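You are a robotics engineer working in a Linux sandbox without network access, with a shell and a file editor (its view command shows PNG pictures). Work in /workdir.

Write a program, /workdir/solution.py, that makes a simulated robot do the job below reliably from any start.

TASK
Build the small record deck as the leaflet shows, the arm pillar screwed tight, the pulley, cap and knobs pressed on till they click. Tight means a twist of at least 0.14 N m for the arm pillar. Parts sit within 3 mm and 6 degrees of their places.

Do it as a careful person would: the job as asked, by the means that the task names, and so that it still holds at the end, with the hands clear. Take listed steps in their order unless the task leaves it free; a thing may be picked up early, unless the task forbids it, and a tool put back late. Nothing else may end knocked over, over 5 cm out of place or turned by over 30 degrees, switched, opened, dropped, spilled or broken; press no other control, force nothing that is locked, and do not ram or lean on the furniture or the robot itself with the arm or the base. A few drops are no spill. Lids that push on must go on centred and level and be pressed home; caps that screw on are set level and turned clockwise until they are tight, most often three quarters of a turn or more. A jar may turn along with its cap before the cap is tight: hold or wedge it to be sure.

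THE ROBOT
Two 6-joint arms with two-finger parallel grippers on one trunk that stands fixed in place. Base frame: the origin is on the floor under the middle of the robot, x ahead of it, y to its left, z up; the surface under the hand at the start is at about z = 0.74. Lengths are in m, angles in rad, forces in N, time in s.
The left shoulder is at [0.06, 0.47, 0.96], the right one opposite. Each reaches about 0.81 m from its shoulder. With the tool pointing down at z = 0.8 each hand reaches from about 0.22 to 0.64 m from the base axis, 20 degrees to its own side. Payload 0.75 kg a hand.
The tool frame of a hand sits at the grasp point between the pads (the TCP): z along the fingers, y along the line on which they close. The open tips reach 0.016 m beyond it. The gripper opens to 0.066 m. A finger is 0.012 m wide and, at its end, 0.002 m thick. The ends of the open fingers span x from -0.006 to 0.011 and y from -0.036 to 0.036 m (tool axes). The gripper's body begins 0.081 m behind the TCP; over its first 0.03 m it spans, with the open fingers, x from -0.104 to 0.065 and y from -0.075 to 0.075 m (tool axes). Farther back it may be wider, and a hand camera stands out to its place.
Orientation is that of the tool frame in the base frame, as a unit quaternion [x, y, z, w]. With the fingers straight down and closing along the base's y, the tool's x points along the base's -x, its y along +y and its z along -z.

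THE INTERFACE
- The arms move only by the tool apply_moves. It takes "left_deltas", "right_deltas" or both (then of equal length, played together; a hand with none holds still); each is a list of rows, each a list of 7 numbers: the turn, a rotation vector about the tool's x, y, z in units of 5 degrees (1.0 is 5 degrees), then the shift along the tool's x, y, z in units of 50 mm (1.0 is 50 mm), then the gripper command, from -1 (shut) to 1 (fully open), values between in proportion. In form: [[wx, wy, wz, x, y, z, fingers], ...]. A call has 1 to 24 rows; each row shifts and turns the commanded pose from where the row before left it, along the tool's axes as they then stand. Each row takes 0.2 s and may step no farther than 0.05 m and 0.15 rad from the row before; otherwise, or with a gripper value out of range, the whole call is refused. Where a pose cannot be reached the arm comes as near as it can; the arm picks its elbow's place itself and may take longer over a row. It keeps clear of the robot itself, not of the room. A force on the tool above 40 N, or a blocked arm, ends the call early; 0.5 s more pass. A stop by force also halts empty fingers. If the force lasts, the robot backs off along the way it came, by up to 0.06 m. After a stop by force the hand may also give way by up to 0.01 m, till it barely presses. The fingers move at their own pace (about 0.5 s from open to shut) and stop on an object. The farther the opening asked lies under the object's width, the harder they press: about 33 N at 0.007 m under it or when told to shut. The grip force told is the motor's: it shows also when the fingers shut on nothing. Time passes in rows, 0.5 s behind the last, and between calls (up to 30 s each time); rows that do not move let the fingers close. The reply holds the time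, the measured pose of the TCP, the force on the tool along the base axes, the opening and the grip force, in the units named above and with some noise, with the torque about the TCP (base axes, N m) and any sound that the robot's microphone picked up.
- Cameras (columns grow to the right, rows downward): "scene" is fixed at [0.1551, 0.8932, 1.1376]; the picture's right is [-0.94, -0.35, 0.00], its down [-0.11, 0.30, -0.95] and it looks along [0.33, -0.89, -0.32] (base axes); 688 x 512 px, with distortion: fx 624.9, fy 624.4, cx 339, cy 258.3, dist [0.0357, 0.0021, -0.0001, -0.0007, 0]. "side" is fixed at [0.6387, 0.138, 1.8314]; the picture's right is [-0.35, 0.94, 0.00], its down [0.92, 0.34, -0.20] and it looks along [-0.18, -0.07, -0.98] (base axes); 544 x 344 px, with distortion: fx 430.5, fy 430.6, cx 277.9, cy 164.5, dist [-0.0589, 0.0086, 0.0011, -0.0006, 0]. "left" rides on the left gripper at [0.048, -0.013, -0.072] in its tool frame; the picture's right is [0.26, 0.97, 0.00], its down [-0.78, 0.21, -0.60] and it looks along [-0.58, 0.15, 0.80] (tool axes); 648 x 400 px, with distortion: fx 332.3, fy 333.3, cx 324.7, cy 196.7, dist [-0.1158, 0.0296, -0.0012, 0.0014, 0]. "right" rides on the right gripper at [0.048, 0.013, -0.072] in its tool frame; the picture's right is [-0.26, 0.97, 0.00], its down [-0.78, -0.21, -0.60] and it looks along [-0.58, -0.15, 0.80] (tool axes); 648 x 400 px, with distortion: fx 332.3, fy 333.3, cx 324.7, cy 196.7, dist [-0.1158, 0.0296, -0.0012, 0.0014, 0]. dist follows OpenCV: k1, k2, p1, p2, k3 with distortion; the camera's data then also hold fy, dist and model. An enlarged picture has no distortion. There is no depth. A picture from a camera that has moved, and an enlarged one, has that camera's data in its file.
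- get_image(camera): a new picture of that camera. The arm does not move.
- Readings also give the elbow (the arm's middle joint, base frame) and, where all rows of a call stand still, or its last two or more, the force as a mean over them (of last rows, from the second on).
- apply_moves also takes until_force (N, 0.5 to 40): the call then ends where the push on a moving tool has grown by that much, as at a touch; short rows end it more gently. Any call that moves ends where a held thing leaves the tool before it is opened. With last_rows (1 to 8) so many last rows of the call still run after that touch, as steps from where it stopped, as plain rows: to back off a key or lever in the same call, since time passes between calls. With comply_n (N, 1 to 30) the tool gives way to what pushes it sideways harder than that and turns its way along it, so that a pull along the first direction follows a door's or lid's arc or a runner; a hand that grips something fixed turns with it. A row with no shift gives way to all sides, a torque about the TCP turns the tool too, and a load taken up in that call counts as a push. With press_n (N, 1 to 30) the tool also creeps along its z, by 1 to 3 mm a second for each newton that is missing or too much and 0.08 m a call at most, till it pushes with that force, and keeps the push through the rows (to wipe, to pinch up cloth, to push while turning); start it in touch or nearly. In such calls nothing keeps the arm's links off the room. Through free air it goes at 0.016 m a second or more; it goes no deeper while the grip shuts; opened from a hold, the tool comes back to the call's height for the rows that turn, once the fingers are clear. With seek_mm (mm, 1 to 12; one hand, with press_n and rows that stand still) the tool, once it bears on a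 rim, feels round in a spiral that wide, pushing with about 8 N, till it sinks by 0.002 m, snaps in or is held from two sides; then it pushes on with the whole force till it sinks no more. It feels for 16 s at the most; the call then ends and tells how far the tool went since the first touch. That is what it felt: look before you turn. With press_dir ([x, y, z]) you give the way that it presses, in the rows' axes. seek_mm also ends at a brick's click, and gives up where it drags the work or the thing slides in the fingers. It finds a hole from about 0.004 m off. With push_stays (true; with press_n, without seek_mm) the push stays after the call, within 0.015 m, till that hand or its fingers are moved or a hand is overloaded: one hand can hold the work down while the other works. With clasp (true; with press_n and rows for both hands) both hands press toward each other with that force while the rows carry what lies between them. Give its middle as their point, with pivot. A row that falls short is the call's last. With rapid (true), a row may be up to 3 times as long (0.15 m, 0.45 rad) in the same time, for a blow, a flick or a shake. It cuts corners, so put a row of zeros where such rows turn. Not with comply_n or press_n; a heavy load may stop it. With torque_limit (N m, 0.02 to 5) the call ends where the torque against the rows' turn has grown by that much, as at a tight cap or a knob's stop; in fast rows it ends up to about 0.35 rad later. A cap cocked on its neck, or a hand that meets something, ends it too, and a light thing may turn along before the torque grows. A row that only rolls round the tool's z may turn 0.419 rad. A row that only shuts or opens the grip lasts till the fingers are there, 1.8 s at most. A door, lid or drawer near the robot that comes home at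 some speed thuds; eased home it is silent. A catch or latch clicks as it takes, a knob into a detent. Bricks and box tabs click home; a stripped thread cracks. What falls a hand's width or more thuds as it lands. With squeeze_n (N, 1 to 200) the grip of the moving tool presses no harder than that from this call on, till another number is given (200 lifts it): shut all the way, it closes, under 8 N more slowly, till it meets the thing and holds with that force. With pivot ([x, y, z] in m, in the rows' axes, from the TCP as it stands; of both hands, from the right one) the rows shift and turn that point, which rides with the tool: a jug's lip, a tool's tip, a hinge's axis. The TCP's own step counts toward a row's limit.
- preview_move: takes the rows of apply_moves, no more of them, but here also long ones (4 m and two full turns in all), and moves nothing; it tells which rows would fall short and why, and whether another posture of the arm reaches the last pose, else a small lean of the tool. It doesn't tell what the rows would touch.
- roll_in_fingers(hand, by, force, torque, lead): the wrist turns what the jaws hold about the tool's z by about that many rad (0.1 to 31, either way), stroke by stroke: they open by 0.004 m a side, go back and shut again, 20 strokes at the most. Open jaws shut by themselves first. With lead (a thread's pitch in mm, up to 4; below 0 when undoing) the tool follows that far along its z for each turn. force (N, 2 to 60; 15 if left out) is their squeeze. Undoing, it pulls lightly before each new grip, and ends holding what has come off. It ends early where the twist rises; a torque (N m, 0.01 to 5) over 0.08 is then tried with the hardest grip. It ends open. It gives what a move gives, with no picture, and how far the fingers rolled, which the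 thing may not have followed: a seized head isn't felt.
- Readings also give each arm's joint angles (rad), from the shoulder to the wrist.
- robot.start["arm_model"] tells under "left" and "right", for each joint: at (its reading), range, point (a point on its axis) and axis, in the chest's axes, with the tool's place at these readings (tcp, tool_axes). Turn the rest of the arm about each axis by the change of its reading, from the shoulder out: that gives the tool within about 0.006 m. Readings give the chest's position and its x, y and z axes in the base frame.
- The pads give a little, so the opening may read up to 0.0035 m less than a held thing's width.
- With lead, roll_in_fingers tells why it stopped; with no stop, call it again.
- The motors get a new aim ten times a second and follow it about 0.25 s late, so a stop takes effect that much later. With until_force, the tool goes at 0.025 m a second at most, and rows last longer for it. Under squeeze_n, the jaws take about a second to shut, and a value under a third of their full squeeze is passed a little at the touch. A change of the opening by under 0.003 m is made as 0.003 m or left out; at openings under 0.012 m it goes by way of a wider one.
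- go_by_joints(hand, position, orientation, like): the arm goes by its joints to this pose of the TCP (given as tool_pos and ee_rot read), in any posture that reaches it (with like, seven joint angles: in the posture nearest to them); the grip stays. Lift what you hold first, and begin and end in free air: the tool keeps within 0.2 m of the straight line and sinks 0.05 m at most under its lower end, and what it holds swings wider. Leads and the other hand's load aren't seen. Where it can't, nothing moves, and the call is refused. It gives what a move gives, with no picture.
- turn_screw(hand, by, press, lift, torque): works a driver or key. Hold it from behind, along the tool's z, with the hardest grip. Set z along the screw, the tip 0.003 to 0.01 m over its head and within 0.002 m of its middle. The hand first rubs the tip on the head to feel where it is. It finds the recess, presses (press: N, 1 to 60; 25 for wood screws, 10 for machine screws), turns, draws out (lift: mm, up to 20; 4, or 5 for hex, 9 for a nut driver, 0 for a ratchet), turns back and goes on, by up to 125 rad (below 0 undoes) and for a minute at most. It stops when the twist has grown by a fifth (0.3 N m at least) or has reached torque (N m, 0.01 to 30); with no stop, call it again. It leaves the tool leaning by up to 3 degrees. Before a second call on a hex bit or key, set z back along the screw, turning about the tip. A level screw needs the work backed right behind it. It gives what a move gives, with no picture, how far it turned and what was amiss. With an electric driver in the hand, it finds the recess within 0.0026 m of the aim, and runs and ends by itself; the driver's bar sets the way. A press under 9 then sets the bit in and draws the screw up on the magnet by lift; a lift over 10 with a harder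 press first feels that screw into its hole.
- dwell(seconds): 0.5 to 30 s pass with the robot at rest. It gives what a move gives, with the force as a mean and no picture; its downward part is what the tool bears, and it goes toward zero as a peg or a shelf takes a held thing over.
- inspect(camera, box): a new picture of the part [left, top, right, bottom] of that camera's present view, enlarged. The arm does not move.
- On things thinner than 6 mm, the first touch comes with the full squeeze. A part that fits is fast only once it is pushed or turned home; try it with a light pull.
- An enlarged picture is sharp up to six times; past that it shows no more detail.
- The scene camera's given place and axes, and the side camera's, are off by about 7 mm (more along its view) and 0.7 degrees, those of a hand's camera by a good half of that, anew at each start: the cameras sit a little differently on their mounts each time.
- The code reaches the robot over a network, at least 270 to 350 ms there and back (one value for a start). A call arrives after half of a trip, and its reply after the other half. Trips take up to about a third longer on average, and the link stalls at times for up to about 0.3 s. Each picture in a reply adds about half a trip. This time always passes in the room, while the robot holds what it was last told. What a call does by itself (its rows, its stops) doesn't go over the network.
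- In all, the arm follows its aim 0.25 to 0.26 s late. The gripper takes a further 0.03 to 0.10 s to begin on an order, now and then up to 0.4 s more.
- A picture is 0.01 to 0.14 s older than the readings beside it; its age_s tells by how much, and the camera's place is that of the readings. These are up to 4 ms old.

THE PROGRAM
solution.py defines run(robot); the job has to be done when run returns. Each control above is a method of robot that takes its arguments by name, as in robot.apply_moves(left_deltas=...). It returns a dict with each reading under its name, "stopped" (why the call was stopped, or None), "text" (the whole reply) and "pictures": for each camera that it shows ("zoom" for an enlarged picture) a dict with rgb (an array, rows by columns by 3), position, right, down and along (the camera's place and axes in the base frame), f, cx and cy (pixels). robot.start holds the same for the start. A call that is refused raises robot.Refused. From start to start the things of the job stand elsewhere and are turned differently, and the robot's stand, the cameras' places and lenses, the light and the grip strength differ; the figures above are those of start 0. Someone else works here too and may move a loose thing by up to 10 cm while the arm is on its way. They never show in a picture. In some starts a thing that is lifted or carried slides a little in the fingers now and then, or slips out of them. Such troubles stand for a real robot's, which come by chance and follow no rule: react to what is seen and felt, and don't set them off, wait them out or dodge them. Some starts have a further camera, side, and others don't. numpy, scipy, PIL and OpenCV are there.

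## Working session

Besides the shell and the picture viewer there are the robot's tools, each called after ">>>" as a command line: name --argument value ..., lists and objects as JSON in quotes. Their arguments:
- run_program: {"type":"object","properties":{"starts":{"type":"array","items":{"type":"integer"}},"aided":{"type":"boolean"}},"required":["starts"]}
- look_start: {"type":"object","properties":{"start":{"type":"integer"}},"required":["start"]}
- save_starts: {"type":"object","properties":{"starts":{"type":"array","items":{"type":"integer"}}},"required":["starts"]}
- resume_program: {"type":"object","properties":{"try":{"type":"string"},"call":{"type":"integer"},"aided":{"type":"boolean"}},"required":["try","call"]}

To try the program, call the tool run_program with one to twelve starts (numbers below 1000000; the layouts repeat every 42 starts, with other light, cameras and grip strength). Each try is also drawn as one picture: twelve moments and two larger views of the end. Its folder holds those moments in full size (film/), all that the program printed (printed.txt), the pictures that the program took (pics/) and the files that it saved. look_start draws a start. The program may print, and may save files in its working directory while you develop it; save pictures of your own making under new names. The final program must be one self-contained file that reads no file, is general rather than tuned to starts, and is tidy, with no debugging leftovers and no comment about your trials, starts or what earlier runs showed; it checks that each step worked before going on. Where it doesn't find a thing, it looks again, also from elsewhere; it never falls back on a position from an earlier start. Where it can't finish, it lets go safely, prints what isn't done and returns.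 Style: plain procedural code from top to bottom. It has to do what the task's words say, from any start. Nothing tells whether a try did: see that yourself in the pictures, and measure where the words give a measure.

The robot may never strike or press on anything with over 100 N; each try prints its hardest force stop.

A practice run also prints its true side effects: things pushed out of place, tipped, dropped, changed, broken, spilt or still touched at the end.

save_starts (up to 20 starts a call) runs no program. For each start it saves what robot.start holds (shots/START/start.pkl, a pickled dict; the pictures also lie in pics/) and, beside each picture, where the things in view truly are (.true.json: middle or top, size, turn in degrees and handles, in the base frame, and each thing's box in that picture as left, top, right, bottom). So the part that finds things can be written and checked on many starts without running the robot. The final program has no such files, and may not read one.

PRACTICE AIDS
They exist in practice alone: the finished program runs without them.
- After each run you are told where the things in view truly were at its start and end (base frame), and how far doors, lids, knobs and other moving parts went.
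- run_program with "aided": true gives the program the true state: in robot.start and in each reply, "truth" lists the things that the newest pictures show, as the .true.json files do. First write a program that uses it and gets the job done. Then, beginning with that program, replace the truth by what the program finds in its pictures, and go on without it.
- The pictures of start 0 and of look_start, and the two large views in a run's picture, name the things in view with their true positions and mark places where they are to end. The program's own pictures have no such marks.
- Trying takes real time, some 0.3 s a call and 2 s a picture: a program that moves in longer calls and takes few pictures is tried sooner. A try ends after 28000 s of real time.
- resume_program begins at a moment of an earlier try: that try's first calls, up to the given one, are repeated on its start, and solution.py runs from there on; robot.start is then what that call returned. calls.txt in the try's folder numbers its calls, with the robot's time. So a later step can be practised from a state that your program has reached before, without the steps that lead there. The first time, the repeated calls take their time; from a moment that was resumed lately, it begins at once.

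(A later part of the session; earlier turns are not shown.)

```bash
cd /workdir && cat src/k_handling.py
```

```text
# ---------------------------------------------------------------- measuring a part from near

def box_round(part, pose, margin):
    return (carry(pose, part.shape.corners)[:, None] + margin * np.r_[np.eye(3), -np.eye(3)]).reshape(-1, 3)


def spread_of(part, pose, shift, turn):
    """The covariance of a twist of the part's pose, from the spreads of its core along and about the axes."""
    return np.linalg.inv(about(pose, part.core.centre, stiffness(shift, turn)))


def nearest_free_arm(place):
    return min(S.arms, key=lambda arm: norm(place - arm.shoulder) + (arm.held is not None))


def cartridge_evidence(part, pose, view):
    """Red (above 0) or no red where only this way round of the headshell would show its cartridge, in square mm."""
    cartridge, eye = part.shape.solids[1:], carry(inv(pose), view.pose[:3, 3])
    points = skin(SimpleNamespace(solids=cartridge), 0.5 * MM)
    points = points[~hidden(part.shape.solids, points, eye) & shown(view, carry(pose, points)) & ~hidden(
        cartridge, carry(END_FOR_END, 1.5 * points - 0.5 * eye), carry(END_FOR_END, eye), -0.4 * MM)]
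    if not len(points):
        return 0.0
    pixels, depth = project(view, carry(pose, points))
    cell = 0.7 * MM * view.f / depth.mean()
    tints = np.log((sample(view.levels[0], np.unique(np.round(pixels / cell), axis=0) * cell) + 6) / (view.arm.green + 6))
    return 0.5 * np.clip((tints[:, 0] - tints[:, 1] - 0.33) / 0.2, -1, 1).sum()


def settle_direction(part, arm, views):
    """The headshell's ends look alike but for the cartridge under one of them, so it is also seen from low down."""
    place, ground = carry(part.pose, part.middle), ground_map(bodies())
    side_on = wrap(2 * (heading(part.pose[:3, 0]) - heading(place - arm.shoulder))) / 2
    evidence = 0.0
    for turn in (side_on, side_on - 0.7 * np.sign(side_on), -side_on):
        T = viewpoint(arm, ground, place, 0.15, turn, 0.95)
        views += [] if T is None else [look_from(arm, T, box_round(part, part.pose, 0.008))]
        while views:
            view = facing(views.pop(), bodies([part])[2:])
            pose = fit_near(part.shape, part.pose, view, spread_of(part, part.pose, 1.5 * MM, 0.02)).pose
            evidence += cartridge_evidence(part, pose, view) - cartridge_evidence(part, pose @ END_FOR_END, view)
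            note('direction', part, None, [view], evidence)
        if abs(evidence) > 12:
            break
    part.pose = part.pose @ END_FOR_END if evidence < 0 else part.pose


def examine(part):
    """Looks at a loose part from near and from two sides and fits it afresh; returns the merit of that fit."""
    place, ground, views = carry(part.pose, part.middle), ground_map(bodies()), []
    arm = nearest_free_arm(place)
    for turn in (-0.7, 0.7):
        T = viewpoint(arm, ground, place, 0.14 + part.radius, turn + S.random.uniform(-0.25, 0.25), 0.55)
        views += [] if T is None else [look_from(arm, T, box_round(part, part.pose, 0.015))]
    fits = []
    for reach, lift in np.array([(10, 0), (14, 2.5), (14, -2.5), (24, 1)]) * MM:
        if not any(fit.merit > CLEAR_MERIT for fit in fits):
            fits += filter(None, [search_part(part, views, [carry(part.pose, part.core.centre) - EZ * 0.012], reach, lift)])
    fit = max(fits, key=lambda fit: fit.merit, default=None)
    note('examine', part, fit, views)
    if fit is None or fit.merit < FAIR_MERIT:
        return 0.0
    part.pose = fit.pose
    if part.name == "headshell":
        settle_direction(part, arm, views)
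    return fit.merit


def measure(part, expected, view, spread):
    """The part's fit in this view, near the expected pose."""
    fit = fit_near(part.shape, expected, view, spread)
    fit.merit = max(judge(part, fit.pose, [view]), 0.55 * fit.score)  # In the hand's shadow its colour can't be trusted.
    note('measure', part, fit, [view], expected)
    return fit


def measure_grasp(arm, view, known, span):
    """Fits the held part between the fingers, which keep it centred and square but let it slide and turn.
    One view tells little of depth and tilt, so the known grasp is given up only for a clearly better fit."""
    part, expected, turned = arm.held, view.tool @ known, np.kron(np.eye(2), view.tool[:3, :3])
    bare, fits = SimpleNamespace(**{**vars(view), "blockers": view.blockers[:1]}), []
    for shift, turn in span * np.array([((1.2, 0.35, 2), (0.9, 1.8, 0.9)), ((5, 1, 6), (3.5, 14, 3.5))]):
        spread = turned @ np.diag(np.r_[shift * MM, turn * DEG] ** 2) @ turned.T
        if part.name == "arm":
            spread[3:, 3:] += np.outer(expected[:3, 2], expected[:3, 2]) * (shift[2] * 3.5 * DEG) ** 2
        spread = np.linalg.inv(about(expected, carry(inv(known), PAD_POINTS[1]), np.linalg.inv(spread)))
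        fits.append(measure(part, expected, bare, spread))
    slipped = int(fits[1].score > fits[0].score + 0.1)
    if fits[slipped].merit < FAIR_MERIT:
        return False
    arm.grasp = inv(view.tool) @ fits[slipped].pose
    arm.sure_grasp = arm.grasp if slipped else arm.sure_grasp
    return True


def holding(arm):
    return abs(arm.gap + 1.5 * MM - arm.width) < 5 * MM


def check_grasp(arm):
    """Makes sure that the part is still in the hand, and finds how it sits there."""
    if not holding(arm):
        raise Setback("it is not between the fingers")
    if not measure_grasp(arm, shot(arm, box_round(arm.held, true_tool(arm) @ arm.grasp, 6 * MM)), arm.sure_grasp, 1):
        raise Setback("it is not seen between the fingers")


# ---------------------------------------------------------------- picking up and putting down

def backed(T, distance):
    return shifted(T, -distance * T[:3, 2])


def reach_for(arm, tool, room):
    """Slides the open fingers round what lies at this pose, with this much room between them to spare."""
    must(glide(arm, backed(tool, 0.017)))
    close_in(arm, tool, PAD_POINTS[1], tool[:3, 2], 0.013, 0.2 * room)
    must(glide(arm, backed(tool, 0.002), stride=0.008))
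    close_in(arm, tool, PAD_POINTS[1], tool[:3, 2], -0.3 * MM, 1.2 * MM, 2 * MM)


def grip(part, move):
    """Takes hold of the part as planned, after a last look from just before it."""
    arm, planned = move.arm, pose_of(part)
    arm.opening = min(FULL_GAP, move.width + move.room)
    go(arm, backed(move.tool, BACK_OFF))
    view = facing(shot(arm, box_round(part, planned, 8 * MM)), bodies([part])[2:])
    fit = measure(part, planned, view, spread_of(part, planned, np.array([2.5, 2.5, 1.2]) * MM, 0.03))
    if fit.merit < FAIR_MERIT:
        raise Setback("it is no longer where it was")
    reach_for(arm, fit.pose @ inv(planned) @ move.tool, move.room)
    middle = carry(inv(true_tool(arm)) @ fit.pose @ inv(move.part_in_hand), PAD_POINTS[1])
    set_fingers(arm, 0)
    arm.held, arm.width = part, move.width
    arm.grasp = arm.sure_grasp = shifted(move.part_in_hand, (middle - PAD_POINTS[1]) * (1, 0, 1))
    note('closed', part, None, [], np.r_[arm.gap, middle - PAD_POINTS[1]] * 1000)
    if not holding(arm):
        raise Setback("the fingers have missed it")


def pick_up(part, move):
    """Lifts a loose part, or draws a mounted one off its seat."""
    arm, way_out = move.arm, -run_in(part) if part.mounted else EZ * 0.025
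    grip(part, move)
    goal = shifted(true_tool(arm), way_out)
    for share in (0.6, 0):
        must(glide(arm, shifted(goal, -share * way_out), stride=0.006, free=False))
        if miss_of(arm, goal, np.zeros(3), unit(way_out))[1] > share * norm(way_out) + 7 * MM and force_on(arm) @ unit(way_out) < -14:
            let_go(arm)
            raise Setback("it does not come away")
    part.pose, part.mounted, part.fastened = None, False, False
    check_grasp(arm)


def let_go(arm):
    """Eases off, opens the fingers and draws them back."""
    lean(arm, np.zeros(3), np.zeros(3))
    set_fingers(arm, arm.width + FINGER_ROOM)
    arm.held = None
    withdraw(arm, backed(true_tool(arm), BACK_OFF))


def put_down(arm, tool):
    part, pose = arm.held, tool @ arm.grasp
    go(arm, shifted(tool, EZ * 0.025))
    check_grasp(arm)
    tool = pose @ inv(arm.grasp)
    must(glide(arm, shifted(tool, EZ * 0.003), stride=0.008))
    for _ in range(3):
        short = miss_of(arm, tool, np.zeros(3), -EZ)[1]
        if short < -1.5 * MM or force_on(arm)[2] > 5.5:
            break
        must(nudge(arm, np.zeros(3), -EZ * (short + 2 * MM), -EZ, free=False))
    part.pose = shifted(true_tool(arm) @ arm.grasp, -EZ * miss_of(arm, tool, np.zeros(3), -EZ)[1])
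    note('down', part, None, [], np.r_[(true_tool(arm)[:3, 3] - tool[:3, 3]) * 1000, force_on(arm)])
    let_go(arm)


def put_aside(arm):
    """Lowers the held part onto a free spot by feel, however it sits in the fingers."""
    part, ground, now = arm.held, ground_map(bodies()), true_tool(arm)
    points = np.r_[carry(arm.grasp, part.skin), hand_points(arm.gap)[0]]
    options = []
    for spot in free_spots(part, ground):
        turns = [(0, rot(EZ * turn) @ now[:3, :3]) for turn in np.arange(0, 2 * np.pi, 15 * DEG)]
        turns += [(1.5, tool_turned(heading(spot - arm.shoulder), tilt)) for tilt in GRASP_TILTS[:9]]
        tools = np.array([frame(spot + EZ * (0.012 - (points @ R[2]).min()), R) for _, R in turns])
        costs = tool_costs(arm, tools, arm.gap + FINGER_ROOM, ground, -EZ * 0.01) + [cost for cost, _ in turns]
        options.append((costs.min(), tools[costs.argmin()], spot))
    _, tool, spot = min(options, key=lambda option: option[0])
    go(arm, tool)
    for _ in range(12):
        if force_on(arm)[2] > 6 or carry(true_tool(arm), FINGER_SKIN)[:, 2].min() < spot[2] + 2 * MM:
            break
        must(nudge(arm, np.zeros(3), -EZ * 3.5 * MM, -EZ, free=False))
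    part.last_seen = spot
    let_go(arm)


# ---------------------------------------------------------------- mounting

def mounted_things():
    return [(part.shape, pose_of(part)) for part in S.parts if part.mounted]


def find_plinth():
    """Sights the plinth from several sides: where it was, else wherever a hand's camera or the scene camera shows it."""
    before, arm = (S.calibration.copy(), S.doubt.copy()), nearest_free_arm(plinth_pose()[:3, 3])
    for camera, shift, turn in ((None, 0.002, 0.01), (arm.name, 0.005, 0.02), ("scene", 0.015, 0.04)):
        S.calibration, S.doubt = before[0].copy(), before[1].copy()
        if camera:
            coarse, old = plinth_seen_by(camera), S.calibration[PLINTH_STATE]
            S.calibration[PLINTH_STATE] = *coarse[:2, 3], old[2], old[3] + wrap(heading(coarse[:3, 0]) - old[3])
        loosen_plinth(shift, turn)
        poses = [viewpoint(arm, ground_map(bodies()), plinth_pose()[:3, 3], 0.27, side, 0.5)
                 for side in np.array([-0.7, 0, 0.7]) + S.random.uniform(-0.25, 0.25)]
        if sum(sight_plinth(look_from(arm, T), mounted_things(), 0.5) for T in poses if T is not None) > 1:
            S.plinth_sure = True
            return
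    S.calibration, S.doubt = before
    loosen_plinth(0, 0)
    raise Setback("the plinth cannot be found")


def find_board():
    """Fits the board afresh; if it has been shoved, what lies loose on it has gone along."""
    before = S.board
    fit_board(survey(carry(before, BOARD.corners[1::2])), before)
    note('board', None, None, [], twist_between(before, S.board) * U6)
    for part in S.parts:
        if part.pose is not None and not part.mounted:
            part.pose = S.board @ inv(before) @ part.pose


def measure_base(part, view):
    """Where the part's base stands as seen from the hand, in the frame in which the hand's pose is reckoned."""
    if len(visible_edges(SHAPES["plinth"], plinth_pose(), facing(view, mounted_things()), 4)[0]) > 70:
        if not sight_plinth(view, mounted_things()) and not S.plinth_sure:
            raise Setback("the plinth is not where it was")
    pose = base_pose(part)
    if part.base:
        base = part_named(part.base)
        fit = measure(base, pose, facing(view, bodies([base])[2:]),
                      spread_of(base, pose, np.array([0.6, 0.6, 0.4]) * MM, np.array([0.4, 0.4, 1.8]) * DEG))
        if fit.merit < FAIR_MERIT and part.level:
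            raise Setback("the %s is not where it was" % base.label)
        pose = fit.pose if fit.merit > FAIR_MERIT else pose
    return true_tool(view.arm, view.q) @ inv(view.tool) @ pose


def nearest_seat(part, base, pose):
    """Among the poses that count as seated on this base, the one turned most like the given pose."""
    seats = base @ part.seat @ part.symmetries
    seat = seats[(seats[:, :3, :3] * pose[:3, :3]).sum((1, 2)).argmax()]
    return seat @ frame(R=rot(EZ * rotvec(seat[:3, :3].T @ pose[:3, :3]) * part.round))


def line_up(arm, tool):
    """Brings the held part to just before its seat; returns the tool's pose at the seat, the way in and the point
    of the part that goes first, in the tool's frame."""
    part = arm.held
    go(arm, shifted(tool, EZ * 0.01 - run_in(part)))
    check_grasp(arm)
    for last in (False, True):
        view = shot(arm)
        base = measure_base(part, view)
        if last and not measure_grasp(arm, view, arm.grasp, 0.6):
            check_grasp(arm)
        tool, way = nearest_seat(part, base, true_tool(arm) @ arm.grasp) @ inv(arm.grasp), base[:3, :3] @ part.way
        if not last or norm(twist_between(true_tool(arm), tool)[3:]) > 2 * DEG:
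            must(glide(arm, shifted(tool, EZ * 0.002 * part.level - run_in(part)), stride=0.006))
    mouths = np.array([part.mouth, 2 * part.middle - part.mouth][:1 + part.two_faced])
    return tool, way, carry(arm.grasp, mouths[(carry(tool @ arm.grasp, mouths) @ way).argmax()])


def slide_in(arm, tool, way, mouth):
    """Slides the part toward its seat in short steps; returns how far short of it it has come to rest."""
    part, pull = arm.held, side_pull(arm, mouth, way)
    across, short = miss_of(arm, tool, mouth, way)
    for step in range(24):
        if step == 0 or (step < 8 and short > part.depth - 0.5 * MM and norm(across) > 1 * MM):
            close_in(arm, tool, mouth, way, part.depth + 1 * MM, 0.6 * MM, 2 * MM)
            across, short = miss_of(arm, tool, mouth, way)
            aim = short
        before, entering, held_back = short, short > part.depth - 4 * MM, (short - aim - 0.5 * MM) * (short < part.depth + 0.5 * MM)
        aim = max(min(aim, short) - (2 if entering else 6) * MM, min(short, 0) - 3 * MM)
        share = 0.8 if short > part.depth - 1.5 * MM else 0.4
        must(nudge(arm, mouth, across * share + way * (short - aim) + pull * max(held_back, min(short, 0) - aim, 0), way,
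                   free=aim > part.depth))
        across, short = miss_of(arm, tool, mouth, way)
        note('slide', arm.held, None, [], np.r_[np.r_[aim, short, across] * 1000, force_on(arm)])
        base_has_moved = part.level and -8 * MM < short < min(-1.5 * MM, before - 0.7 * MM)
        if short - aim > (3.5 if part.level and entering else 5) * MM or (aim < -2.9 * MM and not base_has_moved):
            break
    return short


def push_in(arm, tool, way, mouth):
    """Leans on a part that has entered for as long as it gives, and harder where it doesn't.
    A part that goes on level is kept at its height: lifting the tone arm by it would prise the cap off."""
    part, (first, short), down = arm.held, miss_of(arm, tool, mouth, way), 0
    forces = {"headshell": [7], "counterweight": [7, 10, 12]}.get(part.name, [7, 11, 12])
    while forces and short > (2.5 if part.fastening else 1.2) * MM:
        must(lean(arm, way * forces[0] - EZ * down, mouth))
        before, (across, short) = short, miss_of(arm, tool, mouth, way)
        forces = forces[1:] if before - short < 0.8 * MM else forces
        down = np.clip(down + 1500 * (first - across)[2], -6, 8)
        note('lean', part, None, [], np.r_[short * 1000, force_on(arm), down])


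def is_on(arm, tool, way, mouth):
    """Whether the held part has gone on far enough to be let go."""
    part = arm.held
    enough = {"click": 4, "screw": 5.3, None: 9 if part.level else 14}[part.fastening] * MM
    return miss_of(arm, tool, mouth, way)[1] < max(4.5 * MM, part.depth - enough) or part.fastened


def back_out(arm, tool, way, mouth):
    """Draws the held part back from its seat and sets it straight again; false if it has not come clear."""
    lean(arm, np.zeros(3), mouth)
    across, short = miss_of(arm, tool, mouth, way)
    withdraw(arm, shifted(tool, -across - way * max(short, norm(run_in(arm.held)))))
    return miss_of(arm, tool, mouth, way)[1] > arm.held.depth


def feel_in(arm, tool, way, mouth):
    """Tries the reckoned place and then those round it till the part goes on. It comes from the side toward which
    a touch makes it swerve least, and each time from above, so that the joints' play is taken up alike."""
    part, pull = arm.held, side_pull(arm, mouth, way)
    first = (EZ if part.level else unit(pull)) * (1.4 + 0.7 * arm.mishaps) * MM
    offsets = [0.4 * MM * pull / max(norm(pull), 0.6)] + [rot(way * angle * DEG) @ first for angle in (0, 180, 60, 240, 120, 300)]
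    for n, offset in enumerate(offsets):
        for height in (0.008, 0.002 * part.level) if n else ():
            must(glide(arm, shifted(tool, offset + EZ * height - run_in(part)), stride=0.006))
        short = slide_in(arm, shifted(tool, offset), way, mouth)
        if short < part.depth - 4 * MM and part.fastening != "screw":
            push_in(arm, tool, way, mouth)
        note('tried', arm.held, None, [], np.r_[offset * 1000, short * 1000, twist_between(true_tool(arm), tool)[3:] / DEG])
        if is_on(arm, tool, way, mouth) or not back_out(arm, tool, way, mouth):
            return


def install(arm, tool):
    """Puts the held part on its seat. Once it has entered, it is let go there rather than torn away."""
    part = arm.held
    tool, way, mouth = line_up(arm, tool)
    S.plinth_sure = False
    attempt(part.label, feel_in, arm, tool, way, mouth)
    loosen_plinth(*((1.5 * MM, 0.6 * DEG) if part.level else (0.5 * MM, 0.15 * DEG)))
    if not is_on(arm, tool, way, mouth):
        attempt(part.label, back_out, arm, tool, way, mouth)
        if miss_of(arm, tool, mouth, way)[1] > part.depth - 3 * MM:
            raise Setback("it did not go on")
    part.pose = inv(plinth_pose()) @ nearest_seat(part, base_pose(part), true_tool(arm) @ arm.grasp)
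    part.mounted = True
    let_go(arm)


def push_on(part, short):
    """Takes hold of a part that has stuck this far short of its seat and pushes it farther."""
    move, way = plan_pick(part, to_seat=False), unit(run_in(part))
    if move is None:
        raise Setback("it cannot be reached")
    grip(part, move)
    S.plinth_sure = False
    loosen_plinth(2 * MM, 0.8 * DEG)
    push_in(move.arm, shifted(true_tool(move.arm), way * (short + 1 * MM)), way, carry(move.arm.grasp, part.middle))
    part.pose = inv(plinth_pose()) @ nearest_seat(part, base_pose(part), pose_of(part))
    let_go(move.arm)


def seat_error(part):
    """Looks at a mounted part: how far it is short of its seat, how far to the side of it, and how much turned."""
    arm, fits = nearest_free_arm(pose_of(part)[:3, 3]), []
    for span, side, slope in ((1, 0, 0.9), (3, 0.9, 0.75), (3, -0.9, 0.75)):
        T = viewpoint(arm, ground_map(bodies()), carry(pose_of(part), part.middle), 0.13 + part.radius,
                      side + S.random.uniform(-0.5, 0.5), slope)
        if T is None or (fits and fits[-1].merit > GOOD_MERIT):
            continue
        base = measure_base(part, look_from(arm, T))
        seat, way = nearest_seat(part, base, pose_of(part)), base[:3, :3] @ part.way
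        view = facing(shot(arm, box_round(part, seat, 8 * MM)), bodies([part])[2:])
        spread = spread_of(part, seat, 0.6 * MM * span, np.array([1.5, 1.5, 3]) * DEG * span)
        spread[:3, :3] += np.outer(way, way) * (4 * MM) ** 2
        fits.append(measure(part, seat, view, spread))
        fits[-1].on_base = inv(base) @ fits[-1].pose
    fit = max(fits, key=lambda fit: fit.merit, default=None)
    if fit is None or fit.merit < FAIR_MERIT:
        part.last_seen, part.pose, part.mounted = pose_of(part)[:3, 3], None, False
        raise Setback("it is not on its seat")
    part.pose = inv(plinth_pose()) @ base_pose(part) @ fit.on_base
    seat = nearest_seat(part, np.eye(4), fit.on_base)
    miss = carry(seat, part.core.centre) - carry(fit.on_base, part.core.centre)
    note('seated', part, None, [], fit.on_base[:3, 3] * 1000)
    return miss @ part.way, norm(np.cross(miss, part.way)), norm(twist_between(fit.on_base, seat)[3:])
```

```bash
cd /workdir && cat src/l_fastening.py src/m_room.py src/n_job.py
```

```text
# ---------------------------------------------------------------- pressing and screwing

PRESSING_FORCES = (10, 14) + (17,) * 7 + (21,) * 8 + (25,) * 8
THREAD_PITCH = 1.25 * MM
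TIGHT_TWIST = 0.14  # N m


def plan_press(part):
    """The easiest way to press on the middle of the part's top, where it sits or is to sit: its cost, the arm,
    the tool's pose and the point of the tips that does it."""
    pose, ground = pose_of(part) if part.mounted else base_pose(part) @ part.seat, ground_map(bodies([part]))
    top, options = carry(pose, part.middle) + EZ * part.middle[2], []
    ways = [(turn, tilt) for tilt in GRASP_TILTS[:10] for turn in np.arange(-0.9, 1, 0.3)]
    for arm in S.arms:
        turns = [tool_turned(heading(top - arm.shoulder) + turn, tilt) for turn, tilt in ways]
        tips = [FINGER_TIP - EX * np.clip(30 * R[2, 0], -5, 5) * MM for R in turns]
        tools = np.array([frame(top - R @ tip, R) for R, tip in zip(turns, tips)])
        costs = tool_costs(arm, moved(tools, -EZ * 2 * MM), 0, ground, -EZ * 0.02) + [abs(turn) * tilt for turn, tilt in ways]
        options.append((costs.min(), arm, tools[costs.argmin()], tips[costs.argmin()]))
    return min(options, key=lambda option: option[0])


def touch_top(arm, tool, tip):
    """Sets the shut finger tips lightly on the middle of the part's top."""
    go(arm, shifted(tool, EZ * 0.015))
    must(glide(arm, shifted(tool, EZ * 0.006), stride=0.008))
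    close_in(arm, tool, tip, -EZ, 1 * MM, 0.8 * MM, 2.5 * MM)
    stalls = 0
    for _ in range(6):
        across, short = miss_of(arm, tool, tip, -EZ)
        must(nudge(arm, tip, 0.6 * across * (short > -0.5 * MM) - EZ * (max(short, 0) + 1.5 * MM), -EZ, free=False))
        stalls += short < 1 * MM and short - miss_of(arm, tool, tip, -EZ)[1] < 0.4 * MM
        note('touch', None, None, [], np.r_[force_on(arm), (carry(true_tool(arm), tip) - carry(tool, tip)) * 1000])
        if stalls > 1 or (short < 1 * MM and force_on(arm)[2] > 3.5):
            return


def rock_home(part, arm, tip):
    """Presses ever harder till there is a click. A part only clicks while it stands straight, and a slanted hand
    cocks it, so the tips rock it to and fro, less hard than would make them slip."""
    start, way = carry(true_tool(arm), tip), 1 if part.efforts % 2 else -1
    outward, aside = unit((start - arm.shoulder) * (1, 1, 0)), np.zeros(3)
    slant = true_tool(arm)[:3, 2] @ outward
    for force in PRESSING_FORCES:
        pressed = lean(arm, aside - EZ * force, tip)
        drift = (carry(true_tool(arm), tip) - start) * (1, 1, 0)
        note('press', None, None, [], np.r_[force, aside @ outward, force_on(arm), np.r_[drift @ outward, np.cross(outward, drift)[2], carry(true_tool(arm), tip)[2] - start[2]] * 1000, 0])
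        if not pressed or part.fastened or norm(drift) > 4.5 * MM or norm(force_on(arm)) > 36:
            return
        aside = aside - 1000 * (drift - outward * (drift @ outward))
        if drift @ outward * way > 0.9 * MM or aside @ outward * way > (0.4 + 0.5 * slant * way) * force:
            aside, way = aside - outward * way * 7, -way
        elif force > PRESSING_FORCES[0]:
            aside = aside + outward * way * 3.5


def press_home(part):
    """Presses on the part's top with the shut finger tips, to make it click."""
    cost, arm, tool, tip = plan_press(part)
    note('press plan', part, None, [], (arm.name, round(angle_between(tool[:3, 2], -EZ) / DEG), round(cost, 2)))
    if not np.isfinite(cost):
        return make_room(part)
    arm.opening = 0
    touch_top(arm, tool, tip)
    rock_home(part, arm, tip)
    lean(arm, np.zeros(3), tip)
    withdraw(arm, shifted(true_tool(arm), EZ * 0.015))
    loosen_plinth(0.7 * MM, 0.25 * DEG)
    S.plinth_sure = False


def plan_stroke(part):
    """The grasp that lets a hand turn the mounted part farthest clockwise in one stroke."""
    pose, ground, count = pose_of(part), ground_map(bodies([part])), len(part.symmetries)
    pose = frame(pose[:3, 3])
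    tools, best = pose @ part.symmetries[::-1] @ part.grasps.poses[:, None], None
    for arm in S.arms:
        costs = tool_costs(arm, tools.reshape(-1, 4, 4), part.grasps.widths[0] + FINGER_ROOM, ground, -EZ * 0.005)
        fine, joints = costs.reshape(-1, count) < 0.45, joints_for(arm, tools)
        linked = fine & np.roll(fine, -1, 1) & (np.abs(np.roll(joints, -1, 1) - joints).max(2) < 0.45)
        runs = np.cumprod([np.roll(linked, -n, 1) for n in range(count // 2)], axis=0).sum(0)
        worth = runs * (1.2 - tools[:, :, 2, 2] - 3 * part.grasps.costs[:, None])
        grasp, first = np.unravel_index(worth.argmax(), worth.shape)
        if runs[grasp, first] > 1 and (best is None or worth.max() > best.worth):
            best = SimpleNamespace(arm=arm, tool=tools[grasp, first], width=part.grasps.widths[0], room=FINGER_ROOM,
                                   part_in_hand=inv(tools[grasp, first]) @ pose, worth=worth.max(),
                                   angle=runs[grasp, first] * 2 * np.pi / count)
    return best


def is_tight(twists):
    """Whether the twist lies well enough above that of the free turning: clearly, or after it had begun to rise."""
    rises = np.array(twists) - np.median(twists[:-2] + [0.04] * 3)
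    return rises[-1] > TIGHT_TWIST + (0.03 if max(rises[-3:-1], default=0) > 0.1 else 0.07)


def screw_tight(part, short):
    """Turns the part clockwise, stroke by stroke, till the twist says that it is tight."""
    move, twists = plan_stroke(part), []
    if move is None:
        raise Setback("there is no room to turn it")
    note('stroke', part, None, [], (move.arm.name, move.angle / DEG, angle_between(move.tool[:3, 2], -EZ) / DEG))
    arm, S.plinth_sure, sinking = move.arm, False, THREAD_PITCH * move.angle / (2 * np.pi)
    angles = np.linspace(0, move.angle, 3 * int(np.ceil(move.angle / 0.8)) + 1)[1:]
    for _ in range(int((max(short, 0) + 1.5 * THREAD_PITCH) / sinking) + 1):
        grip(part, move)
        first, middle = shifted(true_tool(arm), -EZ * 1.5 * MM), (true_tool(arm) @ arm.grasp)[:3, 3]
        for piece_of_turn in np.reshape([reading_for(arm, turned_about(first, middle, -angle)) for angle in angles], (-1, 3, 6)):
            must(follow(arm, piece_of_turn, free=False))
            twists.append(S.reading[arm.name + "_moment"][2])
            if is_tight(twists):
                break
        note('turn', part, None, [], (twists[-len(angles) // 3:], [(t['centre'], t['yaw']) for t in true_of('pillar')]))
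        drift = np.r_[(true_tool(arm) @ arm.grasp)[:2, 3], middle[2] - sinking] - pose_of(part)[:3, 3]
        part.pose, move.tool = inv(plinth_pose()) @ shifted(pose_of(part), drift), shifted(move.tool, drift)
        let_go(arm)
        if is_tight(twists):
            break
    loosen_plinth(2.5 * MM, 1 * DEG)
    part.fastened = is_tight(twists)


# ---------------------------------------------------------------- making room
# Where the plinth stands so that a part or its seat is out of reach, it is drawn aside by one of its bare posts.

FEET = np.array([(x, y, 0) for x in (-122, 122) for y in (-82, 82)]) * MM
MOST_SHIFT, MOST_TURN = 0.04, 20 * DEG
POST = SimpleNamespace(symmetries=np.array([np.eye(4), END_FOR_END]),
                       grasps=grasps_of(cylinder(3, -10, 0, "metal").solids, [((0, 0, -3.5), EX, 6)]))


def place_plinth(pose):
    S.calibration[PLINTH_STATE] = *pose[:3, 3], heading(pose[:3, 0])


def dragged(pose, post, shift):
    """The plinth's pose after this point of it has been drawn along, with its four feet sliding."""
    for _ in range(8):
        lever = pose[:3, :3] @ post
        turn = np.cross(lever, shift / 8)[2] / (FEET[0] @ FEET[0] + lever @ lever)
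        pose = shifted(turned_about(pose, carry(pose, post), turn), shift / 8)
    return pose


def overhang(pose):
    """How far the outermost foot of the plinth would stand beyond the board's edge."""
    return (np.abs(carry(inv(S.board) @ pose, FEET)) - BOARD.corners.max(0))[:, :2].max()


def possible_drags():
    """The ways of drawing the plinth that a hand can make, which leave it on the board, clear of all else
    and near where it first stood."""
    pose, ground = plinth_pose(), ground_map(bodies())
    floor = ground_map(bodies()[:2] + [(part.shape, part.pose) for part in S.parts if part.pose is not None and not part.mounted])
    outline_points, drags = skin(SimpleNamespace(solids=SHAPES["plinth"].solids[:1]), 5 * MM), []
    for part in S.parts:
        post = part.seat[:3, 3] + EZ * part.depth
        for angle in np.arange(0, 2 * np.pi, np.pi / 8) if part.name in ("idler", "pillar", "knob") and not part.mounted else ():
            way = rot(EZ * angle) @ EX
            costs, tools = grasp_costs(POST, POST.grasps, frame(carry(pose, post), rot(EZ * angle)), ground)
            for distance in np.arange(0.01, 0.085, 0.01):
                end = dragged(pose, post, way * distance)
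                change = twist_between(S.first_plinth, end)
                reached = [np.where(reach_margin(arm, moved(own, way * (distance + 0.01))) > 0.05, 0, np.inf)
                           for arm, own in zip(S.arms, tools)]
                efforts = costs + POST.grasps.costs + reached
                if (not np.isfinite(efforts).any() or norm(change[:2]) > MOST_SHIFT or abs(change[5]) > MOST_TURN
                        or overhang(end) > max(overhang(pose), -0.01)
                        or height_at(floor[ROOMY], carry(end, outline_points)).max() > S.board[2, 3] + 6 * MM):
                    break
                n, grasp = np.unravel_index(efforts.argmin(), efforts.shape)
                drags.append(SimpleNamespace(arm=S.arms[n], tool=inv(pose) @ tools[n, grasp], post=post, way=way,
                                             distance=distance, end=end, cost=efforts.min() + 4 * distance))
    return drags


def fitting_cost(part):
    """How hard the part is to seat or to press home, whichever is worse; pressing needs some reach to spare."""
    seating = seat_costs(part, part.grasps, ground_map(bodies([part])))[0].min()
    if part.fastening != "click":
        return seating
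    pressing, arm, tool, _ = plan_press(part)
    return max(seating, min(pressing + 25 * max(0.08 - reach_margin(arm, tool), 0), 4))


def awkwardness(part, plinth):
    """How hard the part would be to take up and to fit with the plinth at this pose."""
    now = plinth_pose()
    place_plinth(plinth)
    cost, ground = fitting_cost(part), ground_map(bodies([part]))
    if np.isfinite(cost) and part.pose is not None:
        cost += min(grasp_costs(part, part.grasps, pose_of(part), ground, liberty=liberty)[0].min() for liberty in LIBERTIES[:40:8])
    place_plinth(now)
    return cost


def stranded_knob(part):
    """A knob whose seat is all but out of reach, while the post that this part is about to cover can still be drawn."""
    if part.name not in ("pillar", "knob") or part.looked_ahead:
        return None
    part.looked_ahead = True
    return next((knob for knob in S.parts if knob.name == "knob" and not knob.mounted and fitting_cost(knob) > FAIR_COST), None)


def grip_post(arm, tool):
    """Shuts the fingers on a post of the plinth. One view leaves its distance in doubt, so after a miss they go farther."""
    arm.width = POST.grasps.widths[0]
    arm.opening = arm.width + FINGER_ROOM
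    go(arm, backed(plinth_pose() @ tool, BACK_OFF))
    sight_plinth(shot(arm), mounted_things())
    S.plinth_sure = False
    for farther in (0, 3 * MM, 5.5 * MM):
        reach_for(arm, plinth_pose() @ tool @ frame(farther * unit(PAD_POINTS[1] - arm.mount[:3, 3])), FINGER_ROOM)
        set_fingers(arm, 0)
        note('post', None, None, [], (farther, arm.gap))
        if arm.gap > 2 * MM:
            return
        let_go(arm)
    raise Setback("the fingers have missed the plinth's post")


def drag_plinth(drag):
    """Draws the plinth along in short steps, pulling harder where it sticks and less where it runs ahead."""
    arm, point, force = drag.arm, PAD_POINTS[1], 6
    grip_post(arm, drag.tool)
    start = true_tool(arm)
    goal, short = shifted(start, drag.way * drag.distance), drag.distance
    for _ in range(40):
        step = min(short, 6 * MM)
        aim = reading_for(arm, shifted(goal, -drag.way * (short - step))) + strain_for(arm, drag.way * force, point)
        if short < 4 * MM or force > 26 or arm.gap < 2 * MM or not follow(arm, np.array([aim] * 2), free=False):
            break
        short, before = miss_of(arm, goal, point, drag.way)[1], short
        force = max(force + min(600 * (step - before + short), 2.5), 0)
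        note('drag', None, None, [], np.r_[force, short * 1000, miss_of(arm, goal, point, drag.way)[0] * 1000, force_on(arm), arm.gap * 1000])
    place_plinth(dragged(plinth_pose(), drag.post, (carry(true_tool(arm), point) - carry(start, point)) * (1, 1, 0)))
    loosen_plinth(5 * MM, 2 * DEG)
    let_go(arm)
    find_plinth()


def make_room(part):
    costs = [(drag.cost + 2 * awkwardness(part, drag.end), drag) for drag in possible_drags()]
    cost, drag = min(costs, key=lambda pair: pair[0], default=(np.inf, None))
    if not np.isfinite(cost):
        raise Setback("no hand can bring it to its place")
    note('room', part, None, [], (drag.arm.name, drag.post, drag.way, drag.distance, drag.cost, cost))
    drag_plinth(drag)


# ---------------------------------------------------------------- the job

TRIES = 10


def locate(part):
    """Makes sure where a loose part lies; if it has gone, looks round its last place and then everywhere."""
    doubtful, searches = [], ((0, 0), (0.13, 0.06), (0.25, 0.06), (np.inf, 0.08), (np.inf, 0.2))
    for radius, margin in searches if part.vain_searches < 3 else searches[:1]:
        if radius == np.inf:
            for other in S.parts:
                other.pose = other.pose if other.mounted else None
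        if radius == np.inf or (radius and part.last_seen is not None):
            points = table_points(margin)
            if radius < np.inf:
                points = points[np.linalg.norm((points - part.last_seen)[:, :2], axis=1) < radius]
            find_parts(survey(points))
        if part.pose is not None:
            place = carry(part.pose, part.core.centre)
            part.last_seen = place if part.last_seen is None or not radius else part.last_seen
            merit = examine(part)
            if merit > GOOD_MERIT:
                part.last_seen, part.not_at = place, []
                return
            doubtful += [(merit, part.pose)] if merit else []
            part.pose, part.not_at = None, part.not_at + [place] * (radius > 0)
    part.not_at, part.vain_searches = [], part.vain_searches + 1
    if not doubtful:
        raise Setback("it cannot be found")
    part.pose = max(doubtful, key=lambda pair: pair[0])[1]


def fetch(part):
    stranded = stranded_knob(part)
    move = None if stranded else plan_pick(part)
    if move is None:
        return make_room(stranded or part)
    note('plan', part, None, [], (move.arm.name, round(angle_between(move.tool[:3, 2], -EZ) / DEG), round(move.own_cost, 2), round(move.cost, 2)))
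    part.places, part.move = move.places, move
    pick_up(part, move)


def finish(part):
    """Looks how a mounted part sits, and fastens it, pushes it farther, takes it off again or counts it as done."""
    short, aside, turned = seat_error(part)
    note('error', part, None, [], np.array([short * 1000, aside * 1000, turned / DEG]))
    entered = aside < 2.5 * MM and turned < 9 * DEG and short < part.depth - 3 * MM
    if entered and part.fastening and not part.fastened and part.efforts < 5:
        part.efforts += 1
        if part.fastening == "click":
            press_home(part)
        else:
            screw_tight(part, short)
    elif -2.8 * MM < short < {"click": 2.8, "screw": 1.4, None: 1.8}[part.fastening] * MM and aside < 2.5 * MM and turned < 5 * DEG:
        part.pose, part.done = inv(plinth_pose()) @ nearest_seat(part, base_pose(part), pose_of(part)), True
    elif part.doubts < 1 or part.fastened:
        part.doubts += 1
        part.fastened &= part.fastening == "click"
    elif entered and not part.fastening and short > 1.8 * MM and part.efforts < 2:
        part.efforts += 1
        push_on(part, short)
    else:
        part.doubts = 0
        fetch(part)
        raise Setback("it did not sit right")


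def advance(part):
    """Takes the next step toward having the part in its place."""
    holder = next((arm for arm in S.arms if arm.held is part), None)
    if holder:
        goal = plan_place(holder, part.places) if holder.mishaps < (1 if part.level else 3) else None
        if goal is None:
            put_aside(holder)
        else:
            (install if goal[1] else put_down)(holder, goal[0])
        holder.mishaps = 0
    elif part.mounted:
        finish(part)
    else:
        locate(part)
        fetch(part)


def recover(part):
    """After a setback: lets go of what isn't carried, and makes sure where the plinth and the board stand."""
    if part.move:
        part.mishaps[S.arms.index(part.move.arm), part.move.grasp] += 0.1
    for arm in S.arms:
        if arm.held and (arm.held.pose is not None or not holding(arm)):
            part.last_seen = true_tool(arm)[:3, 3]
            let_go(arm)
            seat = base_pose(part) @ part.seat
            if part.pose is None and norm(part.last_seen - seat[:3, 3]) < 0.1:
                part.pose, part.mounted = inv(plinth_pose()) @ seat, True  # It may have stayed on its seat.
        arm.mishaps = arm.mishaps + 1 if arm.held else 0
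    find_plinth()
    find_board()


def attempt(label, step, *arguments):
    """Takes a step; if it goes wrong in any way, says so and returns false."""
    try:
        step(*arguments)
    except Exception as reason:
        print("%s: %s" % (label, reason))
        note('SETBACK', None, None, [], '%s: %s' % (label, reason if isinstance(reason, Setback) else traceback.format_exc()))
        return False
    return True


def mount(part):
    """Works on the part till it is done; false if too much has gone wrong before that."""
    setbacks, upset = 0, False
    for _ in range(6 * TRIES):
        upset = not attempt(part.label, recover if upset else advance, part)
        setbacks += upset
        if part.done or setbacks > TRIES:
            break
    return part.done


def on_the_brink(part):
    """Whether the part lies on its round side at the board's very edge, from where a jolt would send it rolling off."""
    x, y, _ = np.abs(carry(inv(S.board) @ part.pose, part.core.centre))
    return part.round and abs(part.pose[2, 2]) < 0.3 and abs(max(x - 0.39, y - 0.16)) < 4 * MM


def lift_away(part):
    locate(part)
    move = plan_pick(part, to_seat=False)
    if move and on_the_brink(part):
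        pick_up(part, move)


def get_ready(camera):
    views = look_round(camera)
    learn_green(views)
    S.parts, S.first_plinth = list_parts(), plinth_pose()
    find_parts(views)
    note('found', None, None, views, ['%s %.2f' % (p.name[:4], p.fit.merit) for p in S.parts if p.pose is not None])


def mount_all():
    """Mounts what is not done, always the first such part in the leaflet; false if one cannot be mounted."""
    for _ in range(2 * len(S.parts)):
        part = next((part for part in S.parts if not part.done), None)
        if part is None:
            return True
        note('checkpoint', part, None, [])
        if not mount(part):
            break
    return False


def build():
    """Mounts the parts, then looks again at those that only rest on their seats."""
    for part in S.parts:
        if part.pose is not None and on_the_brink(part):
            attempt(part.label, lift_away, part)
            clear_hands()
            attempt(part.label, locate, part)
    if mount_all():
        part_named("headshell").done = part_named("counterweight").done = False
        mount_all()


def clear_hand(arm):
    if arm.held and arm.held.pose is not None:
        let_go(arm)
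    elif arm.held:
        put_aside(arm)
    park(arm)


def clear_hands():
    for arm in sorted(S.arms, key=lambda arm: arm.held is None):
        for _ in range(3):
            if attempt(arm.name + " hand", clear_hand, arm):
                break


def run(robot):
    start_up(robot)
    if any(attempt("looking round", get_ready, camera) for camera in ("scene", "right", "left")):
        build()
    clear_hands()
    faults = [part.label + (" is not in its place" if not part.done else " is not known to be fast")
              for part in S.parts or list_parts() if not part.done or (part.fastening and not part.fastened)]
    print("Not done: " + "; ".join(faults) if faults else "The record deck is built.")
```

```bash
cd /workdir && cat exp/b35.py; ls runs; ./lg 042_start34 3platter 4rest 'close|slide' | cut -c1-220 | head -70
```

```text
from dev import *
import dev
for run in sys.argv[1:]:
    calls=pickle.load(open(f'/workdir/runs/{run}/calls.pkl','rb')); print('==',run)
    A={n:SimpleNamespace(name=n,shoulder=SHOULDERS[n]) for n in('left','right')}
    prev=None; shown_n=0
    for i,(n,k,r) in enumerate(calls):
        if n!='apply_moves': continue
        for h in A:
            if h+'_deltas' in k and prev and abs(r[h+'_finger_gap']-0.0365)<0.0008 and k[h+'_deltas'][0][6]==-1:
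                rows=np.array(k[h+'_deltas']); T=T0=frame(prev[h+'_tool_pos'],Rotation.from_quat(prev[h+'_ee_rot']).as_matrix())
                for row in rows: T=T@frame(row[3:6]*0.05,rot(row[:3]*5*DEG))
                q0=joints_for(A[h],T0); q1=np.delete(r[h+'_joint angles'],2)*JOINT_SIGNS[h]; qc=joints_for(A[h],T)
                p=np.array(r[h+'_tool_pos'])
                if len(rows)>2: print(i+1,h[0],len(rows),'d %.3f z %.3f'%(norm((p-SHOULDERS[h])[:2]),p[2]),'dz cmd %5.1f got %5.1f'%((T[2,3]-T0[2,3])*1000,(p[2]-T0[2,3])*1000),'sh %.3f cmd %+.3f got %+.3f'%(q0[1],qc[1]-q0[1],q1[1]-q0[1]),'el %.2f cmd %+.3f got %+.3f'%(q0[2],qc[2]-q0[2],q1[2]-q0[2]),'F',np.array(r[h+'_ft_force']),(r['stopped'] or '')[-20:])
        prev=r
002_start0
003_start4
004_start4
006_start8
007_start0
007_start1
008_start1
008_start2
009_start1
010_start1
011_start1
011_start2
012_start10
012_start11
012_start13
012_start14
012_start15
012_start16
012_start2
012_start3
012_start5
012_start6
012_start7
012_start9
013_start2
014_start2
015_start16
015_start17
015_start18
015_start2
015_start4
015_start8
016_start17
016_start2
016_start4
016_start8
017_start17
018_start17
019_start17
019_start2
019_start4
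019_start8
020_start4
021_start4
022_start0
022_start17
022_start2
022_start4
022_start8
023_start8
024_start8
025_start1
025_start10
025_start11
025_start12
025_start5
025_start6
025_start7
025_start9
026_start12
026_start13
026_start3
026_start7
027_start7
028_start10
028_start13
028_start14
028_start15
028_start16
028_start18
028_start19
029_start10
029_start13
029_start20
029_start21
029_start22
029_start23
029_start24
029_start25
031_start25
031_start26
031_start27
031_start28
031_start29
031_start30
031_start31
032_start45
032_start49
032_start52
032_start55
032_start63
032_start67
032_start70
032_start73
033_start55
034_start42
034_start43
034_start44
034_start46
034_start47
034_start48
034_start50
034_start55
035_start42
035_start47
035_start48
035_start55
036_start47
036_start48
036_start51
036_start55
037_start42
037_start53
037_start54
037_start56
037_start57
037_start58
037_start59
037_start60
038_start32
038_start33
038_start34
038_start35
038_start36
038_start37
038_start38
038_start39
038_start40
038_start41
042_start117
042_start33
042_start34
042_start35
042_start37
042_start39
042_start41
042_start75
251 CHECKPOINT 3platter 251
256 #136 examine platter merit 0.73 edge 0.82 n 1202 at [567.09 180.73 767.05] axis [0. 0. 1.] 
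256 #137 plan platter ('left', 10, (0.17), (1.44))
258 #138 measure platter merit 0.69 edge 0.81 n 341 moved [-0.2 -0.25 -0.03 0.17 0.11 -0.] 
266 #144 measure platter merit 0.70 edge 0.82 n 371 moved [-1.09 0.42 0.49 -0.03 -0. 0.] 
266 #145 measure platter merit 0.70 edge 0.82 n 371 moved [-1.09 0.42 0.49 -0.03 -0.01 0.] 
268 #146 measure platter merit 0.69 edge 0.80 n 372 moved [-0.92 0.72 0.49 -0.07 0.02 0.] 
268 #147 measure platter merit 0.69 edge 0.80 n 371 moved [-0.93 0.72 0.5 -0.07 0.01 0.01] 
272 #148 down platter [2.79 1.03 -0.02 -1.8 3.3 3.7]
279 #149 examine platter merit 0.73 edge 0.78 n 1157 at [455.86 52.6 767.5] axis [-0. 0. 1.] 
279 #150 plan platter ('right', 25, (0.23), (0.27))
283 #151 measure platter merit 0.06 edge 0.10 n 332 moved [5.09 -4.31 1. -0.71 -0.1 -0.01] 
283 #152 SETBACK plinth platter: it is no longer where it was
286 #153 plinth edge 0.78 n 237 moved [-0.08 -0.38 0.01 -0.02 0.07 -0.03] 
288 #154 plinth edge 0.84 n 186 moved [-0.22 -0.19 -0.06 -0.01 0.05 -0.04] 
290 #155 plinth edge 0.78 n 281 moved [-0.34 0.39 -0.02 -0.01 0.05 0.04] 
292 #156 plinth edge 0.00 n 0 moved [0. 0. 0. 0. 0. 0.] 
294 #157 plinth edge 0.00 n 0 moved [0. 0. 0. 0. 0. 0.] 
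296 #158 plinth edge 0.00 n 0 moved [0. 0. 0. 0. 0. 0.] 
298 #159 plinth edge 0.00 n 0 moved [0. 0. 0. 0. 0. 0.] 
301 #160 plinth edge 0.48 n 9 moved [-0.03 0.05 -0.31 0.03 0.01 -0.] 
303 #161 plinth edge 0.84 n 5 moved [-0.02 -0.03 0.16 -0.01 -0.01 -0.] 
305 #162 plinth edge 0.00 n 0 moved [0. 0. 0. 0. 0. 0.] 
307 #163 plinth edge 0.00 n 0 moved [0. 0. 0. 0. 0. 0.] 
307 #164 board plinth [-1.45 -0.76 -0.93 0. 0. 0.2]
311 #165 examine platter merit 0.04 edge 0.11 n 1054 at [444.07 42.66 764.7] axis [-0.01 0. 1.] 
313 #166 plinth edge 0.75 n 89 moved [0.02 -0.04 0.05 -0.03 -0. -0.] 
315 #167 plinth edge 0.70 n 183 moved [0.37 0.03 0.04 -0.02 -0.02 0.04] 
317 #168 plinth edge 0.71 n 234 moved [0.21 0.04 0.06 -0.01 -0.01 0.01] 
320 #169 plinth edge 0.69 n 162 moved [1.06 1.17 0.03 0.09 -0.06 0.13] 
325 #170 examine platter merit 0.72 edge 0.79 n 1194 at [537.16 73.34 767.29] axis [0. -0. 1.] 
325 #171 plan platter ('right', 42, (0.47), (0.66))
329 #172 measure platter merit 0.69 edge 0.83 n 405 moved [0.32 -1.15 -1.33 -0.51 0.12 0.] 
336 #177 measure platter merit 0.73 edge 0.83 n 309 moved [0.14 0.26 -0.15 1.64 -1.65 0.02] 
336 #178 measure platter merit 0.74 edge 0.83 n 309 moved [0.14 0.26 -0.16 1.65 -1.66 0.02] 
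337 ! apply_moves stopped in row 9 (right hand): the arm was blocked; the commanded pose is now the measured one stops so far: 1 | stopped in row 9 (r
337 #179 SETBACK plinth platter: the arm was stopped
338 ! apply_moves stopped in row 9 (right hand): the arm was blocked; the commanded pose is now the measured one stops so far: 2 | stopped in row 9 (r
338 #180 SETBACK plinth platter: the arm was stopped
339 ! apply_moves stopped in row 8 (right hand): the arm was blocked; the commanded pose is now the measured one stops so far: 3 | stopped in row 8 (r
339 #181 SETBACK plinth platter: the arm was stopped
340 ! apply_moves stopped in row 8 (right hand): the arm was blocked; the commanded pose is now the measured one stops so far: 4 | stopped in row 8 (r
340 #182 SETBACK plinth platter: the arm was stopped
341 ! apply_moves stopped in row 8 (right hand): the arm was blocked; the commanded pose is now the measured one stops so far: 5 | stopped in row 8 (r
341 #183 SETBACK plinth platter: the arm was stopped
342 ! apply_moves stopped in row 10 (right hand): the arm was blocked; the commanded pose is now the measured one stops so far: 6 | stopped in row 10 
342 #184 SETBACK plinth platter: the arm was stopped
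343 ! apply_moves stopped in row 8 (right hand): the arm was blocked; the commanded pose is now the measured one stops so far: 7 | stopped in row 8 (r
343 #185 SETBACK plinth platter: the arm was stopped
344 ! apply_moves stopped in row 9 (right hand): the force on the tool passed its limit at 40 N (the readings are from after the stop); the commanded 
344 #186 SETBACK plinth platter: the arm was stopped
345 ! apply_moves stopped in row 7 (right hand): the arm was blocked; the commanded pose is now the measured one stops so far: 9, the hardest at 40 N 
345 #187 SETBACK plinth platter: the arm was stopped
346 ! apply_moves stopped in row 9 (right hand): the force on the tool passed its limit at 40 N (the readings are from after the stop); the commanded 
346 #188 SETBACK plinth platter: the arm was stopped
347 ! apply_moves stopped in row 10 (right hand): the arm was blocked; the commanded pose is now the measured one stops so far: 11, the hardest at 40 
347 #189 SETBACK plinth right hand: the arm was stopped
348 ! apply_moves stopped in row 11 (right hand): the arm was blocked; the commanded pose is now the measured one stops so far: 12, the hardest at 40 
348 #190 SETBACK plinth right hand: the arm was stopped
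349 ! apply_moves stopped in row 6 (right hand): the arm was blocked; the commanded pose is now the measured one stops so far: 13, the hardest at 40 N
349 #191 SETBACK plinth right hand: the arm was stopped
```

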